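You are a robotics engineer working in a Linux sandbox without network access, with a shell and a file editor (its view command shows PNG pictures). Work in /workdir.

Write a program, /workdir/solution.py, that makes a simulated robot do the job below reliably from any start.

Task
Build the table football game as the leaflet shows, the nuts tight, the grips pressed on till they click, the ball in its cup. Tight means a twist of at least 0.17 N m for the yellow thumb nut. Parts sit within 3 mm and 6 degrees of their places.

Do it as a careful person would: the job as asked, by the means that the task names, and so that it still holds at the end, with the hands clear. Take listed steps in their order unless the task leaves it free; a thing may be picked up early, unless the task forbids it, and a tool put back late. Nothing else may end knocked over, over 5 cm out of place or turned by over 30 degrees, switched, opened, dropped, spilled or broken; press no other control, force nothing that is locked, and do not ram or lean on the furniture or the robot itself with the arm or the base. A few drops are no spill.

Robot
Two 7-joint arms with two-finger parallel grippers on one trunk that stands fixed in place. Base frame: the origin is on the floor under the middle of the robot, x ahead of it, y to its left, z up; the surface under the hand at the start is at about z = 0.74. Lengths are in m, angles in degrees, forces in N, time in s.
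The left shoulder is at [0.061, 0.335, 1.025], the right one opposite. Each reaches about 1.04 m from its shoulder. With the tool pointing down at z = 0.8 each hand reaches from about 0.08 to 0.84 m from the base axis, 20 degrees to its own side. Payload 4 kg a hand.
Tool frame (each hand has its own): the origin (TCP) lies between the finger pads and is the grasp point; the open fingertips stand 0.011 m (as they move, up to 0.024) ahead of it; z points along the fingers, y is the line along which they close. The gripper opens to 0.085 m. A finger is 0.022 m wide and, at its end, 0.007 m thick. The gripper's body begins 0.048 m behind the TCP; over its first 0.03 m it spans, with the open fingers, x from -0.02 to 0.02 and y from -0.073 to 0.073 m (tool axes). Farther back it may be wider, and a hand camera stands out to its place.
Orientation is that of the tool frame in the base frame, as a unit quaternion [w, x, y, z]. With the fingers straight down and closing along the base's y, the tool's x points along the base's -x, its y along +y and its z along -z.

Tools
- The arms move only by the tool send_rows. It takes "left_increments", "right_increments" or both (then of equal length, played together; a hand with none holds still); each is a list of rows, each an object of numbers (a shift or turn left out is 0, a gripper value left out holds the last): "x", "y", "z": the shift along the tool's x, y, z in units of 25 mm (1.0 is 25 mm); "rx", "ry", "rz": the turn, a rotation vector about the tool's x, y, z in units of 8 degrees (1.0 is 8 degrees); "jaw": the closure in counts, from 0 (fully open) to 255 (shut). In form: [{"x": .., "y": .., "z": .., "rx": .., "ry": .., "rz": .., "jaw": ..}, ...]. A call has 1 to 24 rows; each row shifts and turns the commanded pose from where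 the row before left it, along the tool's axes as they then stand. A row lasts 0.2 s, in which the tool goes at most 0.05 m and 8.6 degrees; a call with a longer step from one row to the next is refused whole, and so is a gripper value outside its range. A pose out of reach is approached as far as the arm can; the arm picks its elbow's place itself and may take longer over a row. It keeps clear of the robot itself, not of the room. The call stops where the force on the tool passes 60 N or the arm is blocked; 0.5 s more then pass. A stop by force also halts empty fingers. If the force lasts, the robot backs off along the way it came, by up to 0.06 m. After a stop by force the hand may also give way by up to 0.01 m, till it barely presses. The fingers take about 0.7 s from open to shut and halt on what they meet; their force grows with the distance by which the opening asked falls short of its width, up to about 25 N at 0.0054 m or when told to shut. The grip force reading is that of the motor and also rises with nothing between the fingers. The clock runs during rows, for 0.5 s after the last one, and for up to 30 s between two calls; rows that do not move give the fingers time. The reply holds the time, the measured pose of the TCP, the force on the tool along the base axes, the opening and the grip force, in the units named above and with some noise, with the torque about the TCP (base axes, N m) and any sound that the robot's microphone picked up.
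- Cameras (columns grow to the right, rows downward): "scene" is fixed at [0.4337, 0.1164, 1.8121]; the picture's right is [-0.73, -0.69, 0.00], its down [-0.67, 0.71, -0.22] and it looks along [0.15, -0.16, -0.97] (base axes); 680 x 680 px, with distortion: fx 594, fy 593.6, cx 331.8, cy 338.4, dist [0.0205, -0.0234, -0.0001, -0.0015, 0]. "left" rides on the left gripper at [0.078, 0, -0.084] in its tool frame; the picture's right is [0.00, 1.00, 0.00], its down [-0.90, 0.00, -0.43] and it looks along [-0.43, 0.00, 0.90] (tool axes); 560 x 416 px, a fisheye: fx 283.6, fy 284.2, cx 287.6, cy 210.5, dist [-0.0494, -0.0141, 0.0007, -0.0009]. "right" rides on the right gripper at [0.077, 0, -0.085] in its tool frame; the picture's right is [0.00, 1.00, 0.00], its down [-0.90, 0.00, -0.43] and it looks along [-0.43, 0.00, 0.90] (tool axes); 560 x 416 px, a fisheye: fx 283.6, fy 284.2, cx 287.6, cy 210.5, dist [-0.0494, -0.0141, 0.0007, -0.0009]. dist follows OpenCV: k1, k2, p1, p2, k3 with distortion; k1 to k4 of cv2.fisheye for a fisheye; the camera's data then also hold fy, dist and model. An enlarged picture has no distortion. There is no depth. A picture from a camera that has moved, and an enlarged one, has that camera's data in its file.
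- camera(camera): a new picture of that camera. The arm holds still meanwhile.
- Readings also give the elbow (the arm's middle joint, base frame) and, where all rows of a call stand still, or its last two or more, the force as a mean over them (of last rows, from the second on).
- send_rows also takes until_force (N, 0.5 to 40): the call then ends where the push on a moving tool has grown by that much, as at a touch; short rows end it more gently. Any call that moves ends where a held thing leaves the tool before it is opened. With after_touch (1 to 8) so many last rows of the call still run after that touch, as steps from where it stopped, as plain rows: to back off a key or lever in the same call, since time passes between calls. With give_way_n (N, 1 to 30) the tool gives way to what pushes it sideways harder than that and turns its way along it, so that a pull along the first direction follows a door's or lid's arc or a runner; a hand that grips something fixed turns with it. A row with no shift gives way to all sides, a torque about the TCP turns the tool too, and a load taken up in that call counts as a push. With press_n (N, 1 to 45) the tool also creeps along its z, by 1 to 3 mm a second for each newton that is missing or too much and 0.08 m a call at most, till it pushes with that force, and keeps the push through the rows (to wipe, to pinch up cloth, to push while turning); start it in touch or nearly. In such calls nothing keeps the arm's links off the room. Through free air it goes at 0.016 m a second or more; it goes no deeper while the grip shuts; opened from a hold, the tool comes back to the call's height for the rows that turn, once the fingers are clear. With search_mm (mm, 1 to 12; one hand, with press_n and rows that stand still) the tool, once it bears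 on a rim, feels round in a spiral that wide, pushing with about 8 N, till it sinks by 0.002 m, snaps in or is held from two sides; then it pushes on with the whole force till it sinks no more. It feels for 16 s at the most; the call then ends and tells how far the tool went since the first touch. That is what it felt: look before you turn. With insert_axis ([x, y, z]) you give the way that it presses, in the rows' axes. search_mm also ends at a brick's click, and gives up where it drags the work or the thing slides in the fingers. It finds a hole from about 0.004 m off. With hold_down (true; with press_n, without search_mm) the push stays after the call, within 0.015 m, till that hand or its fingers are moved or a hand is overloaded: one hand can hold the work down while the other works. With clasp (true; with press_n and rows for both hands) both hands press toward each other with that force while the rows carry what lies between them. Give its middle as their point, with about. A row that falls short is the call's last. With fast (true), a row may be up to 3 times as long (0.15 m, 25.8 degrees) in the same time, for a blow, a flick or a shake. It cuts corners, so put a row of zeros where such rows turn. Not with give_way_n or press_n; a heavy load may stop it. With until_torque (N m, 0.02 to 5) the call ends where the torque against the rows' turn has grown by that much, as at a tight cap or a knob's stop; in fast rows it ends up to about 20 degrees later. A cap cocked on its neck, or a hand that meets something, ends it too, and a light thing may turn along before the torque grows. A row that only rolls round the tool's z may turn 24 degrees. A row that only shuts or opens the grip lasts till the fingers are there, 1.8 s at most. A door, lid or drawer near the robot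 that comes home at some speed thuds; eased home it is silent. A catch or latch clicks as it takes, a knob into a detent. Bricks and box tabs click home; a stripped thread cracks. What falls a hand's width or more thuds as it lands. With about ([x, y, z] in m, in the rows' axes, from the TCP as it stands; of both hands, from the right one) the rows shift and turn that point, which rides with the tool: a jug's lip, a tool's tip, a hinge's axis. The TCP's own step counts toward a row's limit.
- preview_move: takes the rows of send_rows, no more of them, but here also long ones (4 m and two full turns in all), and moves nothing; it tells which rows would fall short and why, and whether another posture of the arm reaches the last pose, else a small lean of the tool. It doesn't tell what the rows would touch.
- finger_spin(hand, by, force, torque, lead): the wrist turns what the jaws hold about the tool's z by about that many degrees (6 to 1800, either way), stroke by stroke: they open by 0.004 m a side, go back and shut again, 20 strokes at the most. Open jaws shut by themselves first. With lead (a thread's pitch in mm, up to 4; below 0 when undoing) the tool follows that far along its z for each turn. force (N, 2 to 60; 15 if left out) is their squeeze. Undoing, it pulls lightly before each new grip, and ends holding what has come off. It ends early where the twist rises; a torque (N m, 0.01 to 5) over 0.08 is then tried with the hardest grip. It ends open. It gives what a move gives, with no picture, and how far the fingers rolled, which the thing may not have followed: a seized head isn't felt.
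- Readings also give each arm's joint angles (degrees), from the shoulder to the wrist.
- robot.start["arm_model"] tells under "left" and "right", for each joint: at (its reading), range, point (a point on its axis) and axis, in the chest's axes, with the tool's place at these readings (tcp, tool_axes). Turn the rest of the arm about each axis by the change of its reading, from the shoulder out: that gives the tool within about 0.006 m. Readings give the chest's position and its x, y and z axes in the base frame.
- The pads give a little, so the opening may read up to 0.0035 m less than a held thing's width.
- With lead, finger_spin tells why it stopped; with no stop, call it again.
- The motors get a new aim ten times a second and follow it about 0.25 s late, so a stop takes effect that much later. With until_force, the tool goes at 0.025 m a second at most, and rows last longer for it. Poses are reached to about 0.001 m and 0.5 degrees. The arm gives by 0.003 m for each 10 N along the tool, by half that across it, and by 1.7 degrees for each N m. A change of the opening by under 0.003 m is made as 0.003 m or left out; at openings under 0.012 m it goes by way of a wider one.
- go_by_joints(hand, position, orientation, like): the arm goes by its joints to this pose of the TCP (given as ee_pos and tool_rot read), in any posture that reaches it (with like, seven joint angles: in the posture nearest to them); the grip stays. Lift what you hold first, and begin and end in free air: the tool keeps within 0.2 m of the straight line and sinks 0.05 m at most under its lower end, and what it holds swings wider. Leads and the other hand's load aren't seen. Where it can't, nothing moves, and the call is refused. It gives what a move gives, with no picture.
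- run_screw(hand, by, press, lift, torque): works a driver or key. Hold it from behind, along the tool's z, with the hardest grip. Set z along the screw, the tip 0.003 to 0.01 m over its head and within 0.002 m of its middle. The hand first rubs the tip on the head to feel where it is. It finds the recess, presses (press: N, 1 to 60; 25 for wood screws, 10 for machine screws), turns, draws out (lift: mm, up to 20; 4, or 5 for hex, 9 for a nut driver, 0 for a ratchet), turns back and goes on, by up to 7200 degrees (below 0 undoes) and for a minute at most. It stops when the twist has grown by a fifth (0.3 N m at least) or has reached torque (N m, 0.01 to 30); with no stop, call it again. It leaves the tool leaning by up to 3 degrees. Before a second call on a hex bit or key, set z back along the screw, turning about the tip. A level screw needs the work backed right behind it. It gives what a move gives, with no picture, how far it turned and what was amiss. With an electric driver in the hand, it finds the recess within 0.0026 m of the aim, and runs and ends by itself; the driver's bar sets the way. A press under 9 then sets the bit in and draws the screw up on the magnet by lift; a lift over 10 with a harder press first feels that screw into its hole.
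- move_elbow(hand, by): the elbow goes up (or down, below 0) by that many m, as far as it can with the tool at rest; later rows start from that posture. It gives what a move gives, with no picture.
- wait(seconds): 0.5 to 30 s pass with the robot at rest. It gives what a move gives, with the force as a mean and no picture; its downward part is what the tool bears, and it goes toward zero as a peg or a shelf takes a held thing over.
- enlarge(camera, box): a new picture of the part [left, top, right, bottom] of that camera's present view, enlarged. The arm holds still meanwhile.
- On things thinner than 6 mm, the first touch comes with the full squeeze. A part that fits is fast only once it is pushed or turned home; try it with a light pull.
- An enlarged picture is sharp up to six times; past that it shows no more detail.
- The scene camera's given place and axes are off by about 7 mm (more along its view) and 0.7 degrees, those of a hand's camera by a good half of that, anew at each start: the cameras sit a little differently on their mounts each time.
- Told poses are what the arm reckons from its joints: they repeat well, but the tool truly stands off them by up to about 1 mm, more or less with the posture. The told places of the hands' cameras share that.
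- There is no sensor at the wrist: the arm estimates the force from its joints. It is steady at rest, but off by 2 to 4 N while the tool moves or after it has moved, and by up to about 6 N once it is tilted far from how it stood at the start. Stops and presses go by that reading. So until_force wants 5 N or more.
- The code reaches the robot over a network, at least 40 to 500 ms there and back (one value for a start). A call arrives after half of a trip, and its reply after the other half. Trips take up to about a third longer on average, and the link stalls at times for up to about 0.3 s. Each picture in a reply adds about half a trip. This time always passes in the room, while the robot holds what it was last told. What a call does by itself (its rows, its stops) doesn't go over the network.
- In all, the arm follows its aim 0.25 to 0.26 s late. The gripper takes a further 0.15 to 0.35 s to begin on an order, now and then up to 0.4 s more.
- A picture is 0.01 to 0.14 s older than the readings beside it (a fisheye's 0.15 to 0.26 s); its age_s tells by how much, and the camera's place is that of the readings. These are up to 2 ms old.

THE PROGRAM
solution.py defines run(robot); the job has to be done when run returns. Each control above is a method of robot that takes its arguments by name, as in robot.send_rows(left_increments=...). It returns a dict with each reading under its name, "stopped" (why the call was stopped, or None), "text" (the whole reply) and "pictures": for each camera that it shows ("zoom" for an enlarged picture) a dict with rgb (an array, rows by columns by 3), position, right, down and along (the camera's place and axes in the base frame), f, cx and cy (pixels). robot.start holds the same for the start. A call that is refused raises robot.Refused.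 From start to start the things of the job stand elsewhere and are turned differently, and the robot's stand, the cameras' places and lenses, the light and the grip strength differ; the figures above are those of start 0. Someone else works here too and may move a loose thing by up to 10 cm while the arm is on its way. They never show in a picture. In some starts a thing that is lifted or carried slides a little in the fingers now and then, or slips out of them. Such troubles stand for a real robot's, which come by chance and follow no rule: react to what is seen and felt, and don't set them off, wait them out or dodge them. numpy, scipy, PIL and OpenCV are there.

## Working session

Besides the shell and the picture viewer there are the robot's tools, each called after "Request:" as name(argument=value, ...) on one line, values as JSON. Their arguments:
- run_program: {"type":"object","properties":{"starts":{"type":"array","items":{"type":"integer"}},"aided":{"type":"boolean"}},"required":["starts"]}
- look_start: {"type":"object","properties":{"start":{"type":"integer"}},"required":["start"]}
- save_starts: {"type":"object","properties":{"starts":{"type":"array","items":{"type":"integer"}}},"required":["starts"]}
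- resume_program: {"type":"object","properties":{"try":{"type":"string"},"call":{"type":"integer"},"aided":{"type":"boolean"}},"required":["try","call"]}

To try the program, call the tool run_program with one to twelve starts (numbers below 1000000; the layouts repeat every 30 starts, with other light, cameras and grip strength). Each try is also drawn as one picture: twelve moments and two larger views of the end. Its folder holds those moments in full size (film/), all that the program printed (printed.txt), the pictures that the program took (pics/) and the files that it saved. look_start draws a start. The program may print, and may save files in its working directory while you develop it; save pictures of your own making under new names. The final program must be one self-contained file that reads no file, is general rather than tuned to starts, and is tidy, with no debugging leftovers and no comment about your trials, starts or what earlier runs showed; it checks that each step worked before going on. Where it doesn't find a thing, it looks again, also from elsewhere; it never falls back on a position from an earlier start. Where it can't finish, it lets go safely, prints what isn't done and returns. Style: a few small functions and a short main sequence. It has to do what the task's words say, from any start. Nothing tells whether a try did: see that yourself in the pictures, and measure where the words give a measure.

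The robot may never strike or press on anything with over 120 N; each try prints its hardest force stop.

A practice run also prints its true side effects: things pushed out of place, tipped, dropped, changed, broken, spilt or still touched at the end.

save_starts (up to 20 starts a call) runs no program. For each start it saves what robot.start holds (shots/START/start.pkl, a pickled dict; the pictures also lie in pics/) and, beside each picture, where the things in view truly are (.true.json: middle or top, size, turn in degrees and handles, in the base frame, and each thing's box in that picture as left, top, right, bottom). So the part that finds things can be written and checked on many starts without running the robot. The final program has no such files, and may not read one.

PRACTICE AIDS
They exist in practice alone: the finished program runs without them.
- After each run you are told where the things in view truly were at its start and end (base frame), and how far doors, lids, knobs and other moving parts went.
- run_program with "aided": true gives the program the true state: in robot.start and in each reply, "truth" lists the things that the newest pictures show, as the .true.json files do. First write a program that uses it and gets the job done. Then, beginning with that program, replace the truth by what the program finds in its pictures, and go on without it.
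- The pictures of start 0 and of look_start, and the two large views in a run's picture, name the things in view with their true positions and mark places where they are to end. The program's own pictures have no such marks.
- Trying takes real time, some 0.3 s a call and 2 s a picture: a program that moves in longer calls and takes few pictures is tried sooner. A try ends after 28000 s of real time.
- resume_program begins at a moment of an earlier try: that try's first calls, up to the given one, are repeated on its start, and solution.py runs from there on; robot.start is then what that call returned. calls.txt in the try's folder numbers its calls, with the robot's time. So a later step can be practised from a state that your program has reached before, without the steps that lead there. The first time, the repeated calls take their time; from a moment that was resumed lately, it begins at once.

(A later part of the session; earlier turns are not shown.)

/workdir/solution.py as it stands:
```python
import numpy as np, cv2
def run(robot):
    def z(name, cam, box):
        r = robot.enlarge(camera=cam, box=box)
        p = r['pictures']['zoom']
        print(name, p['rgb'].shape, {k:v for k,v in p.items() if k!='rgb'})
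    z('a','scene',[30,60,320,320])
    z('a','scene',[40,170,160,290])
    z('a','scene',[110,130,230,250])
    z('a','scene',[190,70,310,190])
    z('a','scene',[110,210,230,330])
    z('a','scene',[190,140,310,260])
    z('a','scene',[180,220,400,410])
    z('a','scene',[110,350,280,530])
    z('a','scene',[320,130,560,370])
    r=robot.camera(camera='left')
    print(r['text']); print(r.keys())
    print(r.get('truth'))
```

View /workdir/dev/m0.png

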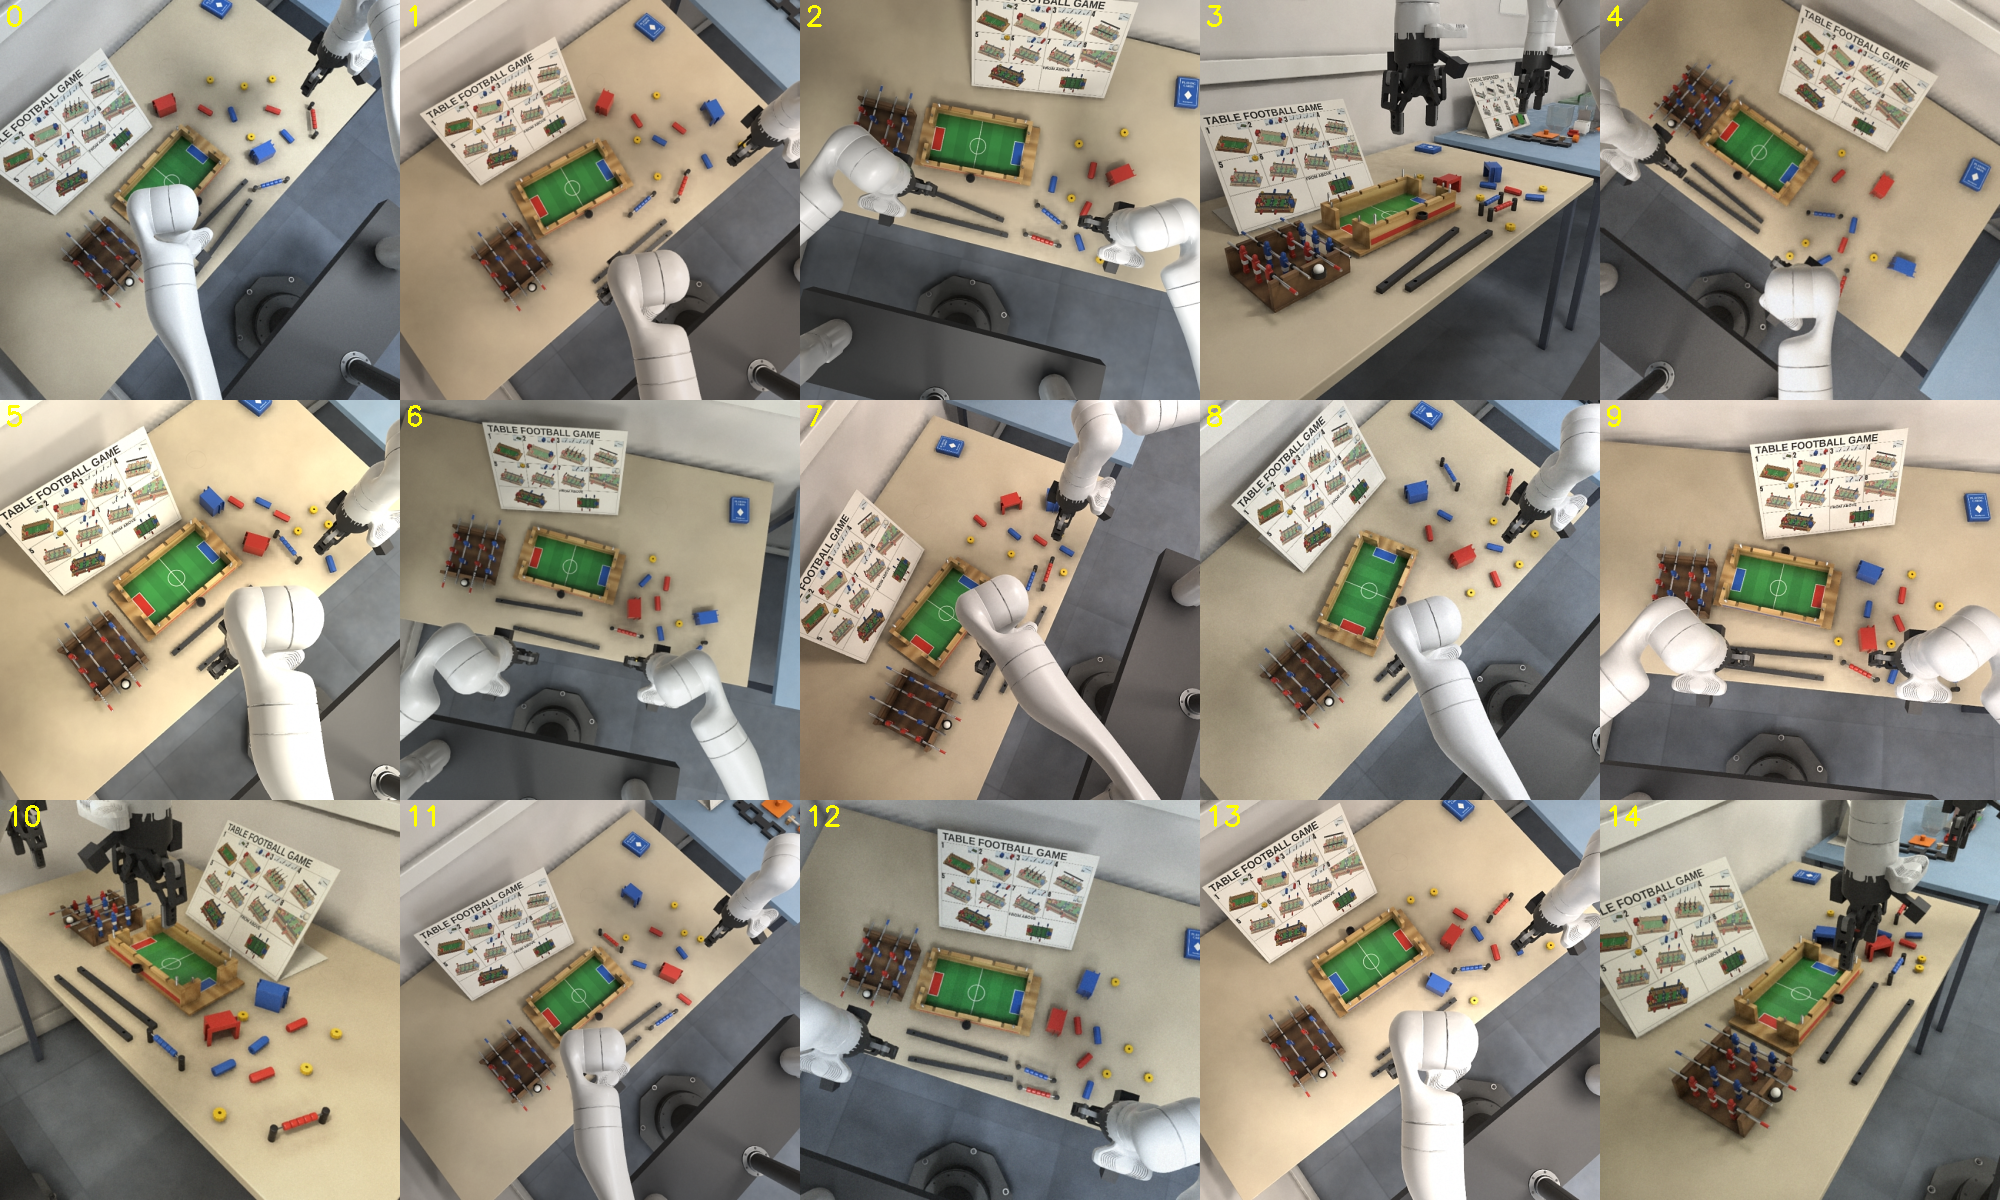

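View /workdir/dev/m1.png

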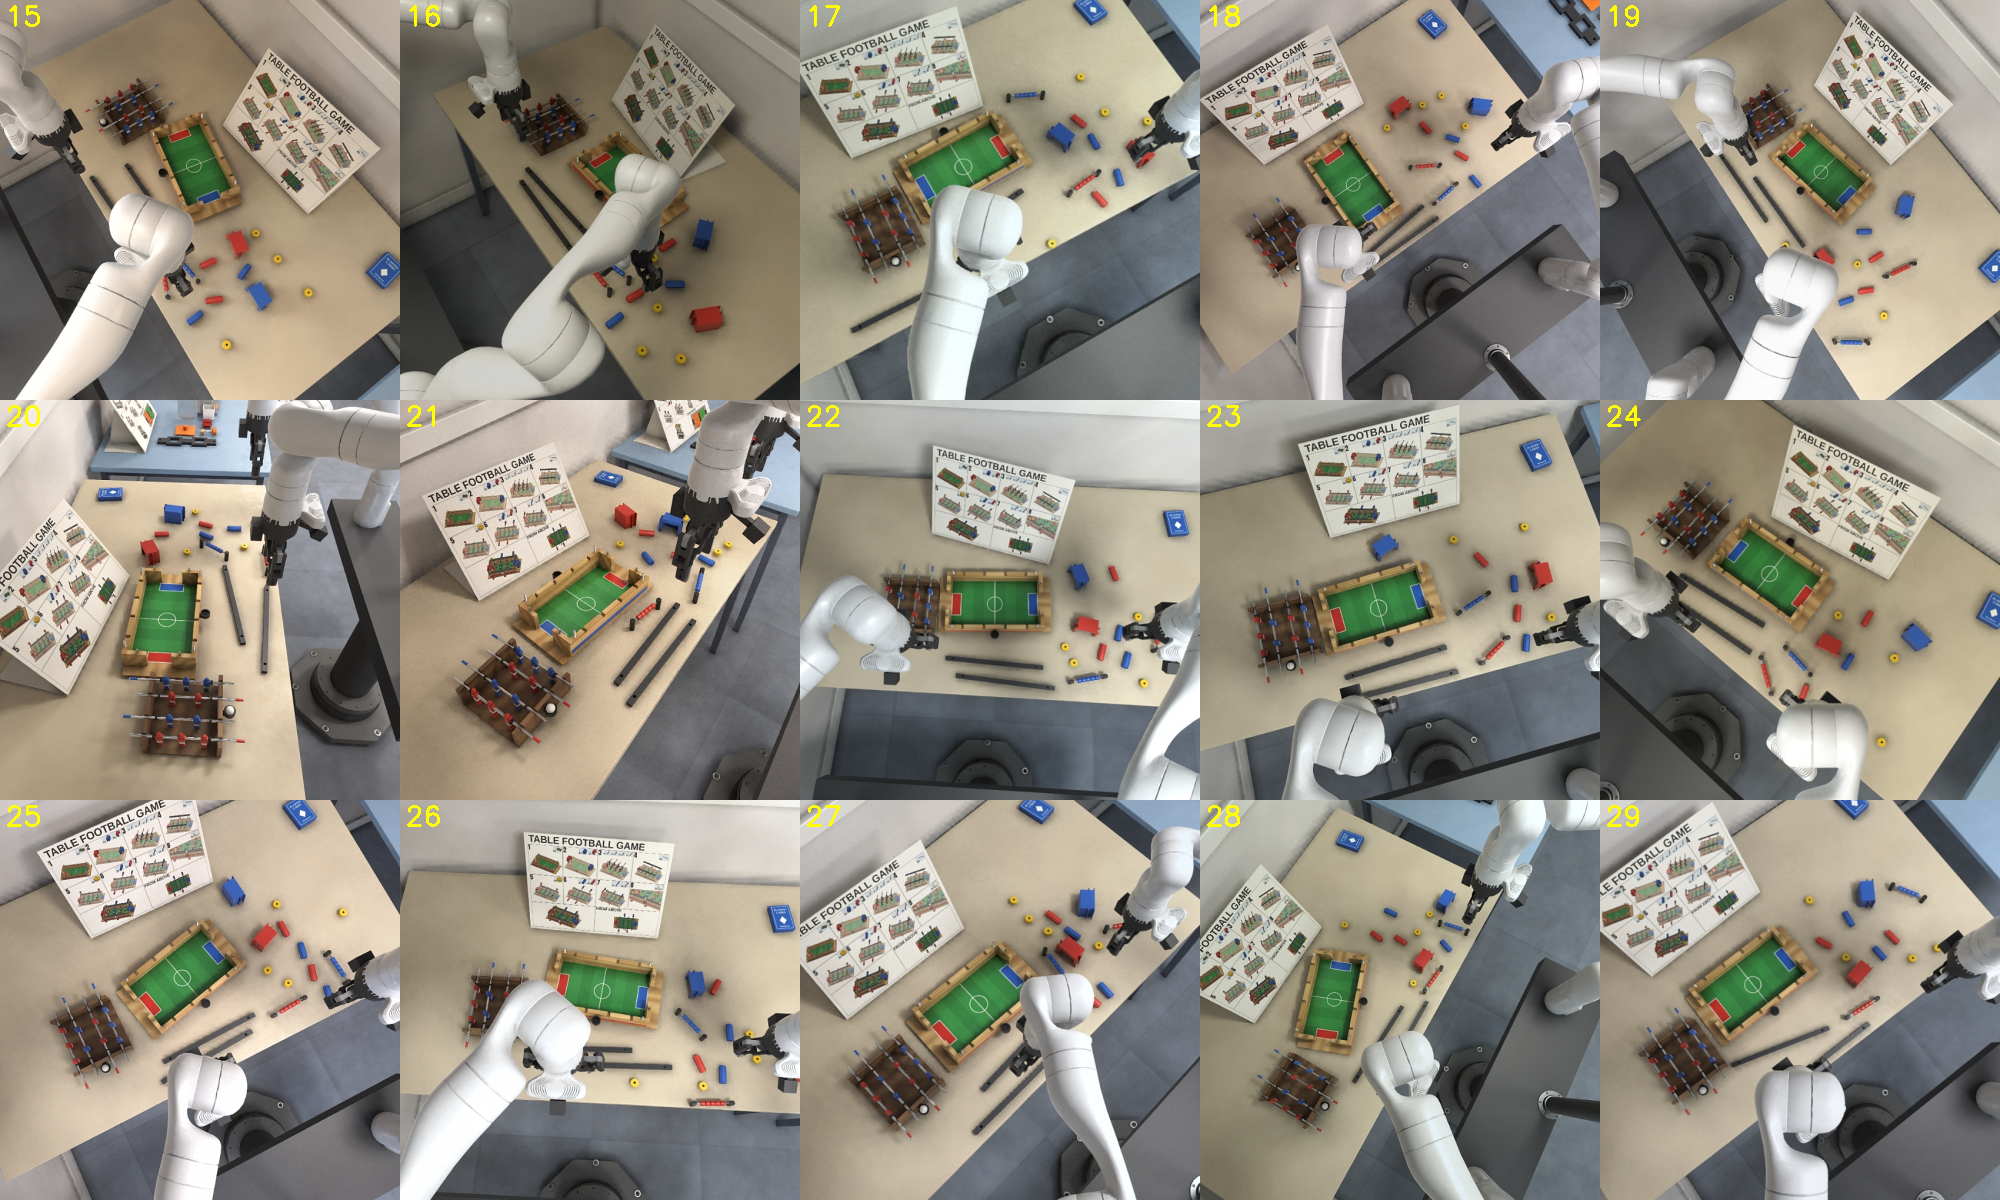

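```bash
cd /workdir; cat > dev/lib0.py <<'E'
import numpy as np, cv2, pickle, time
from scipy.spatial.transform import Rotation as Rot
def quat2R(q): return Rot.from_quat([q[1],q[2],q[3],q[0]]).as_matrix()
def Rz(a): return Rot.from_euler('z',a,degrees=True).as_matrix()
def down(yaw,tilt=0):
    # yaw: direction of tool x (camera side); tilt: about tool y, + moves the wrist to the camera side
    return Rz(yaw)@np.diag([1,-1,-1.])@Rot.from_euler('y',-tilt,degrees=True).as_matrix()
class H:
    def __init__(s,robot,side):
        s.r=robot;s.side=side;s.last=robot.start;s.n=0
    def pose(s):
        return np.array(s.last[s.side+'_ee_pos']),quat2R(s.last[s.side+'_tool_rot'])
    def upd(s,r):
        s.last=r;return r
    def rows(s,p,R,step=0.045,jaw=None,ang=8.0):
        p0,R0=s.pose()
        rv=Rot.from_matrix(R0.T@R).as_rotvec()
        n=int(max(1,np.ceil(np.linalg.norm(p-p0)/step),np.ceil(np.degrees(np.linalg.norm(rv))/ang)))
        out=[]
        for i in range(n):
            Ri=R0@Rot.from_rotvec(rv*i/n).as_matrix()
            d=Ri.T@(p-p0)/n/0.025; w=np.degrees(rv)/n/8
            row=dict(x=d[0],y=d[1],z=d[2],rx=w[0],ry=w[1],rz=w[2])
            row={k:float(v) for k,v in row.items()}
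            if jaw is not None: row['jaw']=jaw
            out.append(row)
        return out
    def go(s,p,R=None,step=0.045,jaw=None,**kw):
        p=np.array(p,float)
        if R is None: R=s.pose()[1]
        rows=s.rows(p,R,step,jaw)
        for i in range(0,len(rows),24):
            t=time.time()
            r=s.upd(s.r.send_rows(**{s.side+'_increments':rows[i:i+24]},**kw))
            if r['stopped']: break
        q,Q=s.pose()
        print(s.side,'go',p.round(4),'err mm',((q-p)*1000).round(1),'deg',np.degrees(Rot.from_matrix(Q.T@R).magnitude()).round(2),'F',r[s.side+'_force'],'J',r[s.side+'_joint angles'],r['stopped'],'t',r['time_s'],'real %.1f'%(time.time()-t),list(r.get('pictures',{})))
        return r
    def send(s,rows,**kw):
        r=s.upd(s.r.send_rows(**{s.side+'_increments':rows},**kw)); s.show(r); return r
    def show(s,r):
        print('  ',s.side,r[s.side+'_ee_pos'],'F',r[s.side+'_force'],'T',r[s.side+'_torque'],'open',r[s.side+'_opening'],r[s.side+'_grasp_force'],r['stopped'],'t',r['time_s'],[l for l in r['text'].split('\n') if not l.startswith(('left_','right_','time_s','chest'))])
    def jaw(s,j):
        return s.send([dict(jaw=j)])
    def snap(s,name,box=None):
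        t=time.time()
        if box is None: p=s.r.camera(camera=s.side)['pictures'][s.side]
        else: p=s.r.enlarge(camera=s.side,box=[int(b) for b in box])['pictures']['zoom']
        p=dict(p);p['tool']=s.pose();p['opening']=s.last[s.side+'_opening']
        pickle.dump(p,open(name+'.pkl','wb'))
        print('snap',name,p['rgb'].shape,p['f'],p['cx'],p['cy'],p['along'],'real %.1f'%(time.time()-t))
        return p
E
cat > dev/e1.py <<'E'
def run(robot):
    L=H(robot,'left');R=H(robot,'right')
    r=L.go([0.66,0.10,0.95],down(180)); print(r['text'])
    L.snap('a0'); L.snap('a1',[100,20,460,380]); L.snap('a2',[0,0,560,416]);L.snap('a3',[400,100,500,200])
    L.go([0.66,0.10,0.95],down(180))
    L.go([0.67,0.36,0.92],down(180))
    L.snap('b0'); L.snap('b1',[100,20,460,380])
    L.go([0.67,0.36,0.92],down(90))
    L.snap('b2'); L.snap('b3',[100,20,460,380])
    R.go([0.62,-0.30,0.88],down(180))
    R.snap('c0'); R.snap('c1',[100,20,460,380])
    for j in (50,100,150,200,230,255,0): R.jaw(j); R.snap('j%d'%j,[137,116,437,416])
    print(robot.preview_move(right_increments=[dict(x=-10)]))
E
cat dev/lib0.py dev/e1.py > solution.py
```

```text
(no output)
```

Request:
run_program(starts=[1])

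```text
start 1: the program ran to its end; ended at 25 s after 30 calls; force stops 0; side effects: none; picture: runs/005_start1/film.png
truly, at the start (base frame, m): football cabinet middle [0.728, 0.076, 0.784], turned -100.0 degrees; red defence rod middle [0.663, 0.334, 0.783], turned -90.0 degrees; blue attack rod middle [0.686, 0.294, 0.783], turned 90.0 degrees; red attack rod middle [0.663, 0.426, 0.783], turned -90.0 degrees; blue defence rod middle [0.686, 0.386, 0.783], turned 90.0 degrees; red goal middle [0.901, -0.2, 0.766], turned -154.0 degrees; red score bar middle [0.516, -0.206, 0.757], turned 28.0 degrees; top rail middle [0.467, 0.06, 0.746], turned -90.0 degrees; blue goal middle [0.642, -0.462, 0.766], turned -104.0 degrees; blue score bar middle [0.555, -0.065, 0.757], turned -178.0 degrees; top rail middle [0.431, 0.071, 0.746], turned -91.0 degrees; small ball middle [0.573, 0.36, 0.795], turned -90.0 degrees; red rod grip middle [0.787, -0.248, 0.749], turned -99.0 degrees; blue rod grip middle [0.684, -0.26, 0.749], turned 109.0 degrees; red rod grip middle [0.674, -0.342, 0.749], turned -81.0 degrees; blue rod grip middle [0.527, -0.332, 0.749], turned 74.0 degrees
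truly, at the end (base frame, m): football cabinet middle [0.728, 0.076, 0.784], turned -100.0 degrees; red defence rod middle [0.663, 0.334, 0.783], turned -90.0 degrees; blue attack rod middle [0.686, 0.294, 0.783], turned 90.0 degrees; red attack rod middle [0.663, 0.426, 0.783], turned -90.0 degrees; blue defence rod middle [0.686, 0.386, 0.783], turned 90.0 degrees; red goal middle [0.901, -0.2, 0.766], turned -154.0 degrees; red score bar middle [0.516, -0.206, 0.757], turned 28.0 degrees; top rail middle [0.467, 0.06, 0.746], turned -90.0 degrees; blue goal middle [0.642, -0.462, 0.766], turned -104.0 degrees; blue score bar middle [0.555, -0.065, 0.757], turned -178.0 degrees; top rail middle [0.431, 0.071, 0.746], turned -91.0 degrees; small ball middle [0.573, 0.36, 0.795], turned -90.0 degrees; red rod grip middle [0.787, -0.248, 0.749], turned -99.0 degrees; blue rod grip middle [0.684, -0.26, 0.749], turned 109.0 degrees; red rod grip middle [0.674, -0.342, 0.749], turned -81.0 degrees; blue rod grip middle [0.527, -0.332, 0.749], turned 74.0 degrees
5 [ 4.324e-01  7.000e-04 -9.016e-01] real 0.9
snap c1 (560, 560, 3) 270.4 300.2 307.4 [ 4.324e-01  7.000e-04 -9.017e-01] real 0.6
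   right [0.6198, -0.3005, 0.8796] F [-0.5, -0.8, -0.4] T [0.15, -0.15, -0.03] open 0.0684 0.1 None t 15.1 ["right joints allow a turn about the tool's z of: [360.0, -40.0]"]
snap j50 (560, 560, 3) 339.9 281.4 155.4 [ 4.325e-01  4.000e-04 -9.016e-01] real 0.8
   right [0.6198, -0.3005, 0.8795] F [-0.3, -0.8, -0.2] T [0.15, -0.12, -0.03] open 0.0524 0.0 None t 16.6 ["right joints allow a turn about the tool's z of: [360.0, -40.0]"]
snap j100 (560, 560, 3) 339.9 281.4 155.4 [ 4.325e-01  6.000e-04 -9.016e-01] real 0.7
   right [0.6198, -0.3005, 0.8795] F [-0.3, -0.7, -0.6] T [0.15, -0.13, -0.02] open 0.0352 0.1 None t 18.2 ["right joints allow a turn about the tool's z of: [360.0, -40.0]"]
snap j150 (560, 560, 3) 339.9 281.4 155.4 [ 4.325e-01  5.000e-04 -9.016e-01] real 1.3
   right [0.6198, -0.3005, 0.8795] F [-0.5, -0.8, -0.6] T [0.16, -0.16, -0.03] open 0.0184 0.0 None t 19.6 ["right joints allow a turn about the tool's z of: [360.0, -40.0]"]
snap j200 (560, 560, 3) 339.9 281.4 155.4 [ 4.325e-01  5.000e-04 -9.016e-01] real 0.9
   right [0.6198, -0.3005, 0.8795] F [-0.5, -0.7, -0.5] T [0.14, -0.16, -0.03] open 0.0084 0.0 None t 21.2 ["right joints allow a turn about the tool's z of: [360.0, -40.0]"]
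snap j230 (560, 560, 3) 339.9 281.4 155.4 [ 4.325e-01  5.000e-04 -9.016e-01] real 0.8
   right [0.6198, -0.3005, 0.8795] F [-0.2, -0.6, -0.6] T [0.14, -0.12, -0.04] open 0.0 28.3 None t 22.6 ["right joints allow a turn about the tool's z of: [360.0, -40.0]"]
snap j255 (560, 560, 3) 339.9 281.4 155.4 [ 4.325e-01  5.000e-04 -9.016e-01] real 0.9
   right [0.6198, -0.3005, 0.8795] F [-0.3, -0.8, -0.4] T [0.17, -0.13, -0.03] open 0.0852 0.2 None t 24.5 ["right joints allow a turn about the tool's z of: [360.0, -40.0]"]
snap j0 (560, 560, 3) 339.9 281.4 155.4 [ 4.325e-01  5.000e-04 -9.016e-01] real 1.2
{'stopped': None, 'text': 'right hand would fall short: row 1 (row 1: joint 7 at its end (1 is at the shoulder); short by 0.095 m and 0.0 degrees; no clear posture reaches the last pose from here; it does with the tool turned by [0.0, -30.0, 0.0] degrees about the base axes)', 'right hand would fall short': 'row 1 (row 1: joint 7 at its end (1 is at the shoulder); short by 0.095 m and 0.0 degrees; no clear posture reaches the last pose from here; it does with the tool turned by [0.0, -30.0, 0.0] degrees about the base axes)', 'pictures': {}}
```

```bash
cd /workdir; d=$(ls -d runs/* | tail -1); echo $d; ls $d; cat $d/printed.txt | cut -c1-600
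```

```text
runs/005_start1
a0.pkl
a1.pkl
a2.pkl
a3.pkl
b0.pkl
b1.pkl
b2.pkl
b3.pkl
c0.pkl
c1.pkl
calls.txt
film
film.png
j0.pkl
j100.pkl
j150.pkl
j200.pkl
j230.pkl
j255.pkl
j50.pkl
pics
printed.txt
solution.py
left go [0.66 0.1  0.95] err mm [ 0.3 -0.2 -0.6] deg 0.23 F [-0.7, -1.3, 0.1] J [14.6, 53.3, -19.5, 42.4, 15.5, 86.3, 152.4] None t 1.8 real 0.5 []
time_s: 1.8
left_ee_pos: [0.6603, 0.0998, 0.9494]
left_tool_rot: [-0.002, 0.0, 1.0, 0.0]
left_force: [-0.7, -1.3, 0.1]
left_torque: [0.11, 0.01, 0.01]
left_opening: 0.0852
left_grasp_force: 0.0
left_joint angles: [14.6, 53.3, -19.5, 42.4, 15.5, 86.3, 152.4]
left_elbow: [0.3861, 0.251, 1.2779]
right_ee_pos: [0.4772, -0.2596, 1.083]
right_tool_rot: [0.001, 0.0, 1.0, 0.0]
right_force: [-0.3, 0.0, -0.2]
right_torque: [0.05, 0.0, 0.01]
right_opening: 0.0852
right_grasp_force: 0.0
right_joint angles: [-34.6, 33.7, -78.6, 80.2, 33.0, 91.9, 139.5]
right_elbow: [0.2418, -0.4679, 1.378]
left joints allow a turn about the tool's z of: [30.0, -350.0]
chest position: [-0.0001, 0.0001, 1.0249]
chest axes: [[1.0, 0.0, 0.0], [0.0, 1.0, 0.0], [0.0, 0.0, 1.0]]
snap a0 (416, 560, 3) 283.6 287.6 210.5 [ 4.291e-01  4.000e-04 -9.032e-01] real 0.7
snap a1 (560, 560, 3) 270.4 300.2 307.4 [ 4.311e-01 -1.000e-04 -9.023e-01] real 0.7
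snap a2 (560, 560, 3) 130.5 279.8 279.8 [ 4.314e-01 -5.000e-04 -9.022e-01] real 0.9
snap a3 (560, 560, 3) 843.8 -356.6 534.3 [ 4.315e-01 -6.000e-04 -9.021e-01] real 1.0
left go [0.66 0.1  0.95] err mm [-0.2 -0.4  0.8] deg 0.11 F [-0.7, -1.3, 0.1] J [14.5, 52.9, -19.5, 42.9, 15.5, 86.0, 152.3] None t 3.5 real 0.3 []
left go [0.67 0.36 0.92] err mm [ 0.3 -0.7  0. ] deg 0.23 F [0.1, -1.3, 0.4] J [-11.3, 48.5, -19.8, 57.9, 15.2, 75.6, 174.1] None t 6.2 real 0.8 []
snap b0 (416, 560, 3) 283.6 287.6 210.5 [ 0.4346 -0.     -0.9006] real 1.3
snap b1 (560, 560, 3) 270.4 300.2 307.4 [ 0.4345 -0.     -0.9007] real 0.7
left go [0.67 0.36 0.92] err mm [0.  1.5 0. ] deg 61.51 F [1.1, -1.8, 0.6] J [-25.5, 79.3, -108.7, 56.9, 91.0, 111.3, 175.5] None t 9.7 real 0.9 []
snap b2 (416, 560, 3) 283.6 287.6 210.5 [ 0.3807 -0.2062 -0.9014] real 0.8
snap b3 (560, 560, 3) 270.4 300.2 307.4 [ 0.3806 -0.2057 -0.9015] real 0.6
right go [ 0.62 -0.3   0.88] err mm [-0.1 -0.4  0.4] deg 0.11 F [-0.1, -0.5, 0.1] J [-25.2, 57.7, -63.3, 74.3, 50.8, 77.2, 143.3] None t 12.7 real 0.7 []
snap c0 (416, 560, 3) 283.6 287.6 210.5 [ 4.324e-01  7.000e-04 -9.016e-01] real 0.9
snap c1 (560, 560, 3) 270.4 300.2 307.4 [ 4.324e-01  7.000e-04 -9.017e-01] real 0.6
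   right [0.6198, -0.3005, 0.8796] F [-0.5, -0.8, -0.4] T [0.15, -0.15, -0.03] open 0.0684 0.1 None t 15.1 ["right joints allow a turn about the tool's z of: [360.0, -40.0]"]
snap j50 (560, 560, 3) 339.9 281.4 155.4 [ 4.325e-01  4.000e-04 -9.016e-01] real 0.8
   right [0.6198, -0.3005, 0.8795] F [-0.3, -0.8, -0.2] T [0.15, -0.12, -0.03] open 0.0524 0.0 None t 16.6 ["right joints allow a turn about the tool's z of: [360.0, -40.0]"]
snap j100 (560, 560, 3) 339.9 281.4 155.4 [ 4.325e-01  6.000e-04 -9.016e-01] real 0.7
   right [0.6198, -0.3005, 0.8795] F [-0.3, -0.7, -0.6] T [0.15, -0.13, -0.02] open 0.0352 0.1 None t 18.2 ["right joints allow a turn about the tool's z of: [360.0, -40.0]"]
snap j150 (560, 560, 3) 339.9 281.4 155.4 [ 4.325e-01  5.000e-04 -9.016e-01] real 1.3
   right [0.6198, -0.3005, 0.8795] F [-0.5, -0.8, -0.6] T [0.16, -0.16, -0.03] open 0.0184 0.0 None t 19.6 ["right joints allow a turn about the tool's z of: [360.0, -40.0]"]
snap j200 (560, 560, 3) 339.9 281.4 155.4 [ 4.325e-01  5.000e-04 -9.016e-01] real 0.9
   right [0.6198, -0.3005, 0.8795] F [-0.5, -0.7, -0.5] T [0.14, -0.16, -0.03] open 0.0084 0.0 None t 21.2 ["right joints allow a turn about the tool's z of: [360.0, -40.0]"]
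snap j230 (560, 560, 3) 339.9 281.4 155.4 [ 4.325e-01  5.000e-04 -9.016e-01] real 0.8
   right [0.6198, -0.3005, 0.8795] F [-0.2, -0.6, -0.6] T [0.14, -0.12, -0.04] open 0.0 28.3 None t 22.6 ["right joints allow a turn about the tool's z of: [360.0, -40.0]"]
snap j255 (560, 560, 3) 339.9 281.4 155.4 [ 4.325e-01  5.000e-04 -9.016e-01] real 0.9
   right [0.6198, -0.3005, 0.8795] F [-0.3, -0.8, -0.4] T [0.17, -0.13, -0.03] open 0.0852 0.2 None t 24.5 ["right joints allow a turn about the tool's z of: [360.0, -40.0]"]
snap j0 (560, 560, 3) 339.9 281.4 155.4 [ 4.325e-01  5.000e-04 -9.016e-01] real 1.2
{'stopped': None, 'text': 'right hand would fall short: row 1 (row 1: joint 7 at its end (1 is at the shoulder); short by 0.095 m and 0.0 degrees; no clear posture reaches the last pose from here; it does with the tool turned by [0.0, -30.0, 0.0] degrees about the base axes)', 'right hand would fall short': 'row 1 (row 1: joint 7 at its end (1 is at the shoulder); short by 0.095 m and 0.0 degrees; no clear posture reaches the last pose from here; it does with the tool turned by [0.0, -30.0, 0.0] degrees about the base axes)', 'pictures': {}}
```

```bash
cd /workdir; cat > dev/v.py <<'E'
import sys,pickle,cv2,numpy as np,os
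def load(f):
    if f.endswith('.pkl'): return pickle.load(open(f,'rb'))['rgb'][:,:,::-1]
    return cv2.imread(f)
d=sys.argv[1]; cols=int(sys.argv[2]); S=int(sys.argv[3]); ims=[]
for n in sys.argv[4:]:
    f=os.path.join(d,n if '.' in n else n+'.pkl')
    im=load(f); k=S/max(im.shape[:2]); im=cv2.resize(im,None,fx=k,fy=k,interpolation=cv2.INTER_AREA if k<1 else cv2.INTER_CUBIC)
    o=np.zeros((S,S,3),np.uint8); o[:im.shape[0],:im.shape[1]]=im[:S,:S]; cv2.putText(o,os.path.basename(n),(4,16),0,0.5,(255,0,255),1); ims.append(o)
while len(ims)%cols: ims.append(ims[0]*0)
cv2.imwrite('/workdir/dev/v.png',np.vstack([np.hstack(ims[i:i+cols]) for i in range(0,len(ims),cols)]))
E
python3 dev/v.py runs/005_start1 3 560 a1 a3 b1 c1 j100 j230
```

```text
(no output)
```

View /workdir/dev/v.png

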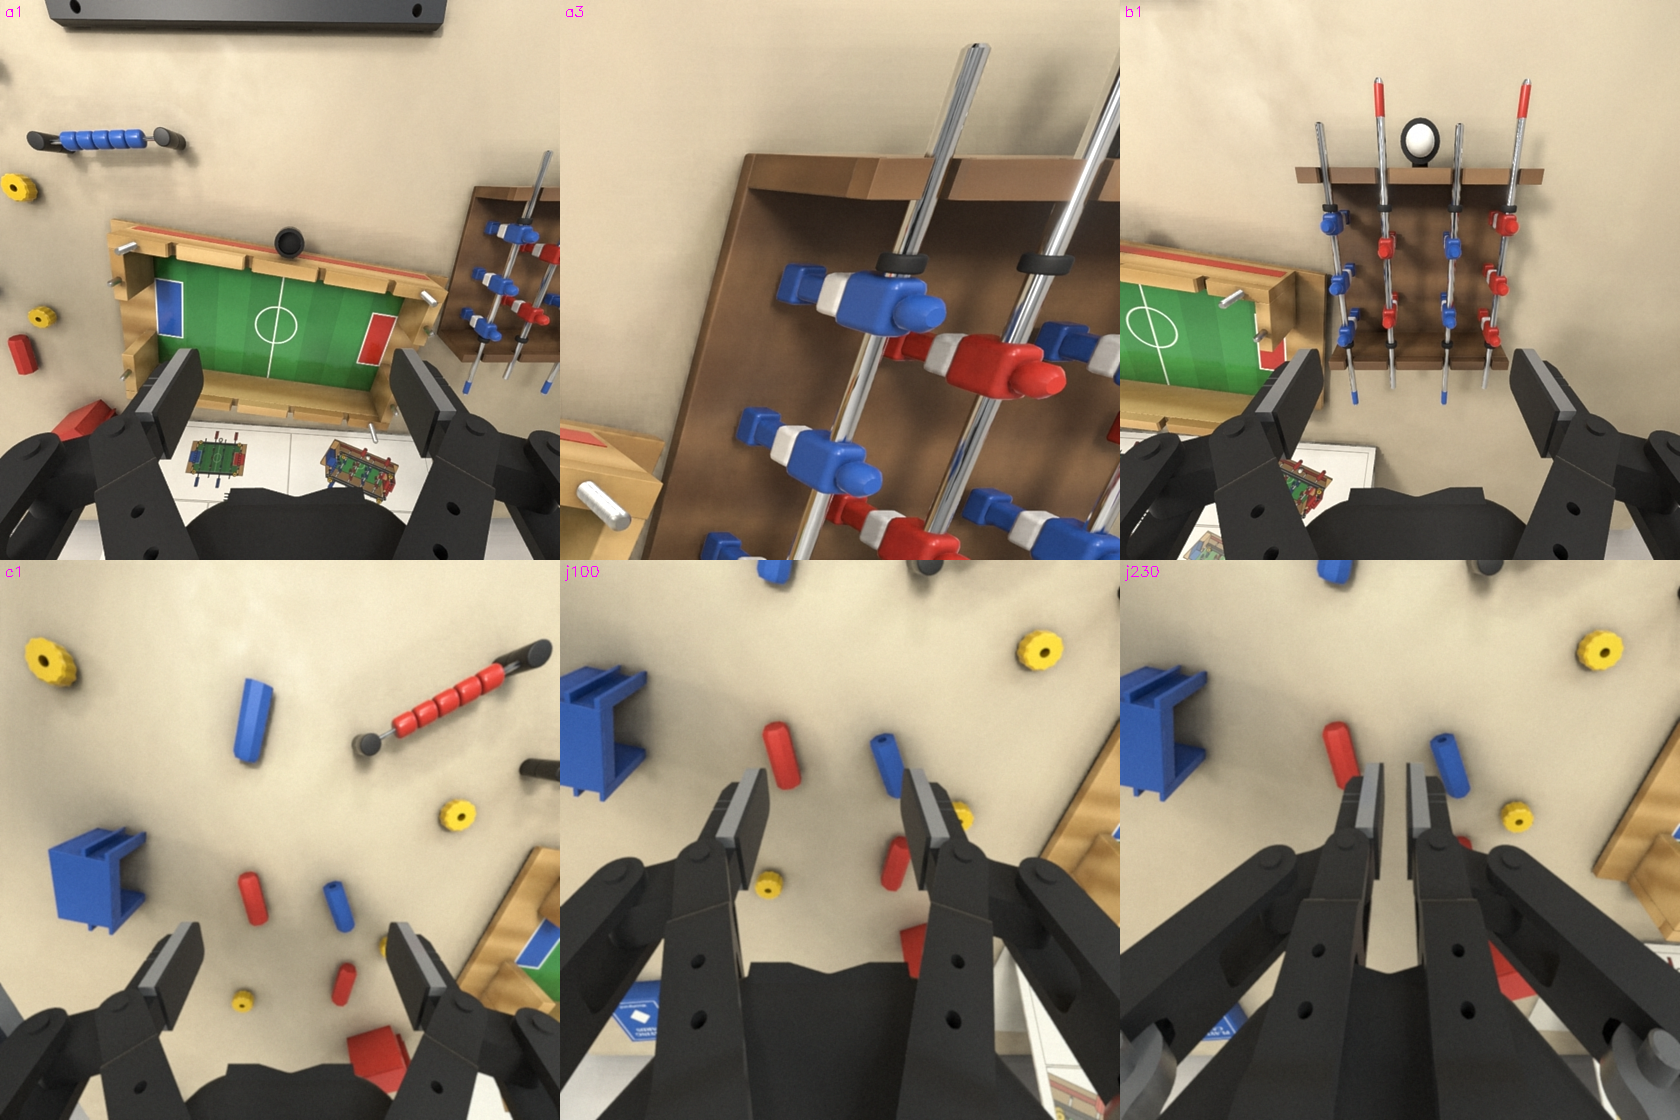

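```bash
cd /workdir
cat > dev/a_base.py <<'E'
import numpy as np
import cv2
from scipy.spatial.transform import Rotation

TABLE = 0.74
UP = np.array([0.0, 0.0, 1.0])


# ---------------------------------------------------------------- poses (4 x 4 matrices)

def shift(x=0.0, y=0.0, z=0.0):
    pose = np.eye(4)
    pose[:3, 3] = x, y, z
    return pose


def turn(x=0.0, y=0.0, z=0.0):
    """The pose of a rotation vector given in degrees."""
    pose = np.eye(4)
    pose[:3, :3] = cv2.Rodrigues(np.radians(np.array([x, y, z], float)))[0]
    return pose


def inv(pose):
    return np.linalg.inv(pose)


def apply(pose, points):
    return np.asarray(points, float) @ pose[:3, :3].T + pose[:3, 3]


def rotvec(pose):
    return Rotation.from_matrix(pose[:3, :3]).as_rotvec(degrees=True)


def wrap(angle, period=360.0):
    return (angle + period / 2) % period - period / 2


def heading(pose):
    """Where the pose's x axis points on the table, judged by its y axis."""
    return np.degrees(np.arctan2(pose[1, 1], pose[0, 1])) - 90 * np.sign(pose[2, 2])


def downward(point, yaw=0.0, lean=0.0):
    """A tool pose with the fingers down, the camera toward yaw, the wrist leaning that way."""
    return shift(*point) @ turn(z=yaw) @ turn(y=lean) @ turn(x=180)


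def gap(a, b):
    return np.linalg.norm(a[:3, 3] - b[:3, 3]), np.linalg.norm(rotvec(inv(a) @ b))


# ---------------------------------------------------------------- arms

class Arm:
    def __init__(self, robot, side):
        self.robot, self.side = robot, side
        self.sign = 1 if side == "left" else -1
        model, start = robot.start["arm_model"][side], robot.start
        chest = shift(*start["chest position"])
        chest[:3, :3] = np.transpose(start["chest axes"])
        self.points = apply(chest, model["point"])
        self.axes = np.array(model["axis"]) @ chest[:3, :3].T
        self.zero, self.limits = np.array(model["at"]), np.array(model["range"])
        self.shoulder = self.points[1]
        self.take(start)
        self.home = self.aim = self.pose

    def take(self, reply):
        self.reply = reply
        w, x, y, z = reply[self.side + "_tool_rot"]
        self.pose = shift(*reply[self.side + "_ee_pos"])
        self.pose[:3, :3] = Rotation.from_quat([x, y, z, w]).as_matrix()
        self.joints = np.array(reply[self.side + "_joint angles"])
        self.force = np.array(reply[self.side + "_force"])
        self.opening = reply[self.side + "_opening"]
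        return reply

    def forward(self, joints):
        """The tool's pose at these joint angles, and its Jacobian."""
        chain, points, axes = np.eye(4), [], []
        for point, axis, angle in zip(self.points, self.axes, joints - self.zero):
            points.append(apply(chain, point))
            axes.append(chain[:3, :3] @ axis)
            link = turn(*axis * angle)
            link[:3, 3] = point - link[:3, :3] @ point
            chain = chain @ link
        pose = chain @ self.home
        return pose, np.vstack([np.cross(axes, pose[:3, 3] - points).T, np.transpose(axes)])

    def posture(self, pose, bend=22.0, margin=8.0):
        """Joint angles with the elbow up and a little out that reach the pose, or None."""
        wrist = apply(pose, [0, 0, -0.31]) - self.shoulder
        if not 0.3 < np.linalg.norm(wrist) < 0.735:
            return None
        bearing = np.degrees(np.arctan2(wrist[1], wrist[0]))
        roll = self.sign * wrap(bearing - heading(pose))
        joints = np.array([-self.sign * bearing - 10, 45, -20, 65, 15, 75, roll])
        free = [0, 1, 3, 4, 5, 6]
        for _ in range(30):
            now, jacobian = self.forward(joints)
            error = np.r_[pose[:3, 3] - now[:3, 3], np.radians(rotvec(pose @ inv(now)))]
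            if np.abs(error).max() < 2e-4:
                joints = wrap(joints)
                inside = (joints > self.limits[:, 0] + margin) & (joints < self.limits[:, 1] - margin)
                return joints if inside.all() and joints[3] > bend else None
            step = np.degrees(np.linalg.lstsq(jacobian[:, free], error, rcond=1e-3)[0])
            joints[free] += step * min(1, 20 / np.abs(step).max())
        return None

    def rows(self, target, step, swing=8.0):
        """Rows along a straight line, turning the way round that the wrist allows."""
        start = self.aim
        spin = wrap(heading(target) - heading(start))
        if abs(spin) > 60 and (joints := self.posture(target, 0, 0)) is not None:
            wanted = -self.sign * ((joints - self.joints)[[0, 6]].sum())
            spin = wanted + wrap(spin - wanted)
        rest = rotvec(inv(start) @ turn(z=-spin) @ target)
        way = target[:3, 3] - start[:3, 3]
        count = int(max(1, np.ceil(np.linalg.norm(way) / step),
                        np.ceil((abs(spin) + np.linalg.norm(rest)) / swing)))
        rows, last = [], start
        for part in np.arange(1, count + 1) / count:
            pose = turn(z=spin * part) @ start @ turn(*rest * part)
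            pose[:3, 3] = start[:3, 3] + way * part
            change, last = inv(last) @ pose, pose
            values = np.r_[change[:3, 3] / 0.025, rotvec(change) / 8]
            rows.append(dict(zip(("x", "y", "z", "rx", "ry", "rz"), values.tolist())))
        return rows

    def send(self, rows, **options):
        return self.take(self.robot.send_rows(**{self.side + "_increments": rows}, **options))

    def move(self, *targets, step=0.045, **options):
        """Go through the poses in straight lines; tells whether the last was reached."""
        rows = []
        for target in targets:
            rows += self.rows(target, step)
            self.aim = target
        rows += [] if options else [{}]
        for first in range(0, len(rows), 24):
            if self.send(rows[first:first + 24], **options)["stopped"]:
                break
        distance, angle = gap(self.pose, self.aim)
        if self.reply["stopped"] or distance > 0.004 or angle > 2:
            self.aim = self.pose
            return False
        return True

    def swing(self, target):
        """Go by the joints, into the usual posture."""
        x, y, z, w = Rotation.from_matrix(target[:3, :3]).as_quat()
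        self.take(self.robot.go_by_joints(hand=self.side, position=target[:3, 3].tolist(),
                                          orientation=[w, x, y, z], like=self.posture(target, 0, 0).tolist()))
        self.aim = target

    def jaws(self, opening):
        self.send([{"jaw": int(np.clip(round((0.0853 - opening) / 0.000334), 0, 255))}])
E
cat > dev/dbg.py <<'E'
import pickle,time
def show(a,tag=''):
    r=a.reply
    extra=[l for l in r['text'].split('\n') if not l.startswith(('left_','right_','time_s','chest','left joints','right joints'))]
    d=(a.pose[:3,3]-a.aim[:3,3])*1000
    print(tag,a.side[0],a.pose[:3,3].round(4),'off',d.round(1),'%.1fdeg'%gap(a.pose,a.aim)[1],'F',a.force,'T',r[a.side+'_torque'],'o',a.opening,r[a.side+'_grasp_force'],'J',a.joints.round().astype(int),r['stopped'],'t',r['time_s'],*extra)
def snap(a,name,box=None):
    if box is None: p=a.robot.camera(camera=a.side)['pictures'][a.side]
    else: p=a.robot.enlarge(camera=a.side,box=[int(b) for b in box])['pictures']['zoom']
    p=dict(p);p['tool']=a.pose;p['opening']=a.opening;p['side']=a.side
    pickle.dump(p,open(name+'.pkl','wb'))
    return p
E
cat > dev/e2.py <<'E'
def fish(a,P):
    c=a.robot.start['pictures'][a.side]
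    C=np.eye(4);C[:3,:3]=np.c_[c['right'],c['down'],c['along']];C[:3,3]=c['position']
    cam=a.pose@inv(a.home)@C
    q=apply(inv(cam),np.atleast_2d(P))
    K=np.array([[c['f'],0,c['cx']],[0,c['fy'],c['cy']],[0,0,1]])
    return cv2.fisheye.projectPoints(q[None],np.zeros(3),np.zeros(3),K,np.array(c['dist']))[0][0],np.linalg.norm(q,axis=1)
def zoom(a,name,P,size):
    uv,d=fish(a,P);h=min(190,max(47,283*size/2/d[0]));u,v=uv[0]
    u=np.clip(u,h,560-h);v=np.clip(v,h,416-h)
    return snap(a,name,[u-h,v-h,u+h,v+h])
def view(a,name,P,size,yaw,lean,dist,joint=False):
    T=downward([0,0,0],yaw,lean)
    T[:3,3]=np.array(P)-T[:3,:3]@(np.array([0.078,0,-0.084])+dist*np.array([-0.2,0,0.98]))
    if a.posture(T,5,2) is None: print('no',name);return
    hi=shift(z=0.95-T[2,3])@T if T[2,3]<0.95 else T
    if joint: a.swing(hi if a.posture(hi,0,0) is not None else T)
    a.move(T); a.send([{}]);show(a,name);zoom(a,name,P,size)
def run(robot):
    L=Arm(robot,'left');R=Arm(robot,'right')
    R.swing(downward([0.4,-0.45,1.0],0));show(R)
    C=[0.66,0.09,0.76]
    for i,yaw in enumerate([170,120,60,0,-60,-120,-170]):
        view(L,f'cab{i}',C,0.38,yaw,0,0.27,joint=i==0)
    for i,yaw in enumerate([-170,-90,0,90]):
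        view(L,f'cabt{i}',C,0.38,yaw,25 if yaw else -15,0.30)
    view(L,'end0',[0.67,0.24,0.79],0.2,90,0,0.2)
    view(L,'end1',[0.67,0.24,0.79],0.2,90,45,0.24)
    view(L,'end2',[0.67,0.24,0.79],0.2,-90,0,0.2)
    view(L,'side0',[0.585,0.09,0.79],0.12,-175,0,0.17)
    view(L,'side1',[0.585,0.09,0.79],0.14,-175,60,0.2)
    view(L,'side2',[0.585,0.2,0.80],0.10,-165,60,0.2)
    L.move(downward([0.5,0.2,0.95],-160))
    view(L,'rail0',[0.47,0.19,0.75],0.12,-150,0,0.14)
    view(L,'rail1',[0.47,0.19,0.75],0.12,0,0,0.14)
    view(L,'rail2',[0.47,0.08,0.75],0.36,0,0,0.24)
    view(L,'rail3',[0.47,0.2,0.75],0.12,90,45,0.19)
    L.move(downward([0.6,0.3,0.95],90))
    view(L,'rack0',[0.675,0.36,0.79],0.3,90,0,0.24)
    view(L,'rack1',[0.675,0.42,0.79],0.3,90,60,0.26)
    view(L,'rack2',[0.675,0.36,0.79],0.3,-90,0,0.24)
    view(L,'rack3',[0.675,0.36,0.79],0.3,0,0,0.24)
    view(L,'rack4',[0.57,0.36,0.79],0.14,-140,40,0.2)
    L.move(downward([0.4,0.5,1.0],-90))
    for n,P,s in (('goal',[0.65,-0.40,0.766],0.11),('bar',[0.47,-0.20,0.757],0.14),('grip',[0.56,-0.31,0.75],0.075)):
        for i,(yaw,lean) in enumerate([(-100,0),(-5,0),(85,0),(150,45),(85,55),(-95,55),(-150,45)]):
            view(R,f'{n}{i}',P,s,yaw,lean,0.17+0.0006*lean,joint=i==0)
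        R.move(downward([0.5,-0.3,0.97],-120))
E
cat dev/a_base.py dev/dbg.py dev/e2.py > solution.py
```

```text
(no output)
```

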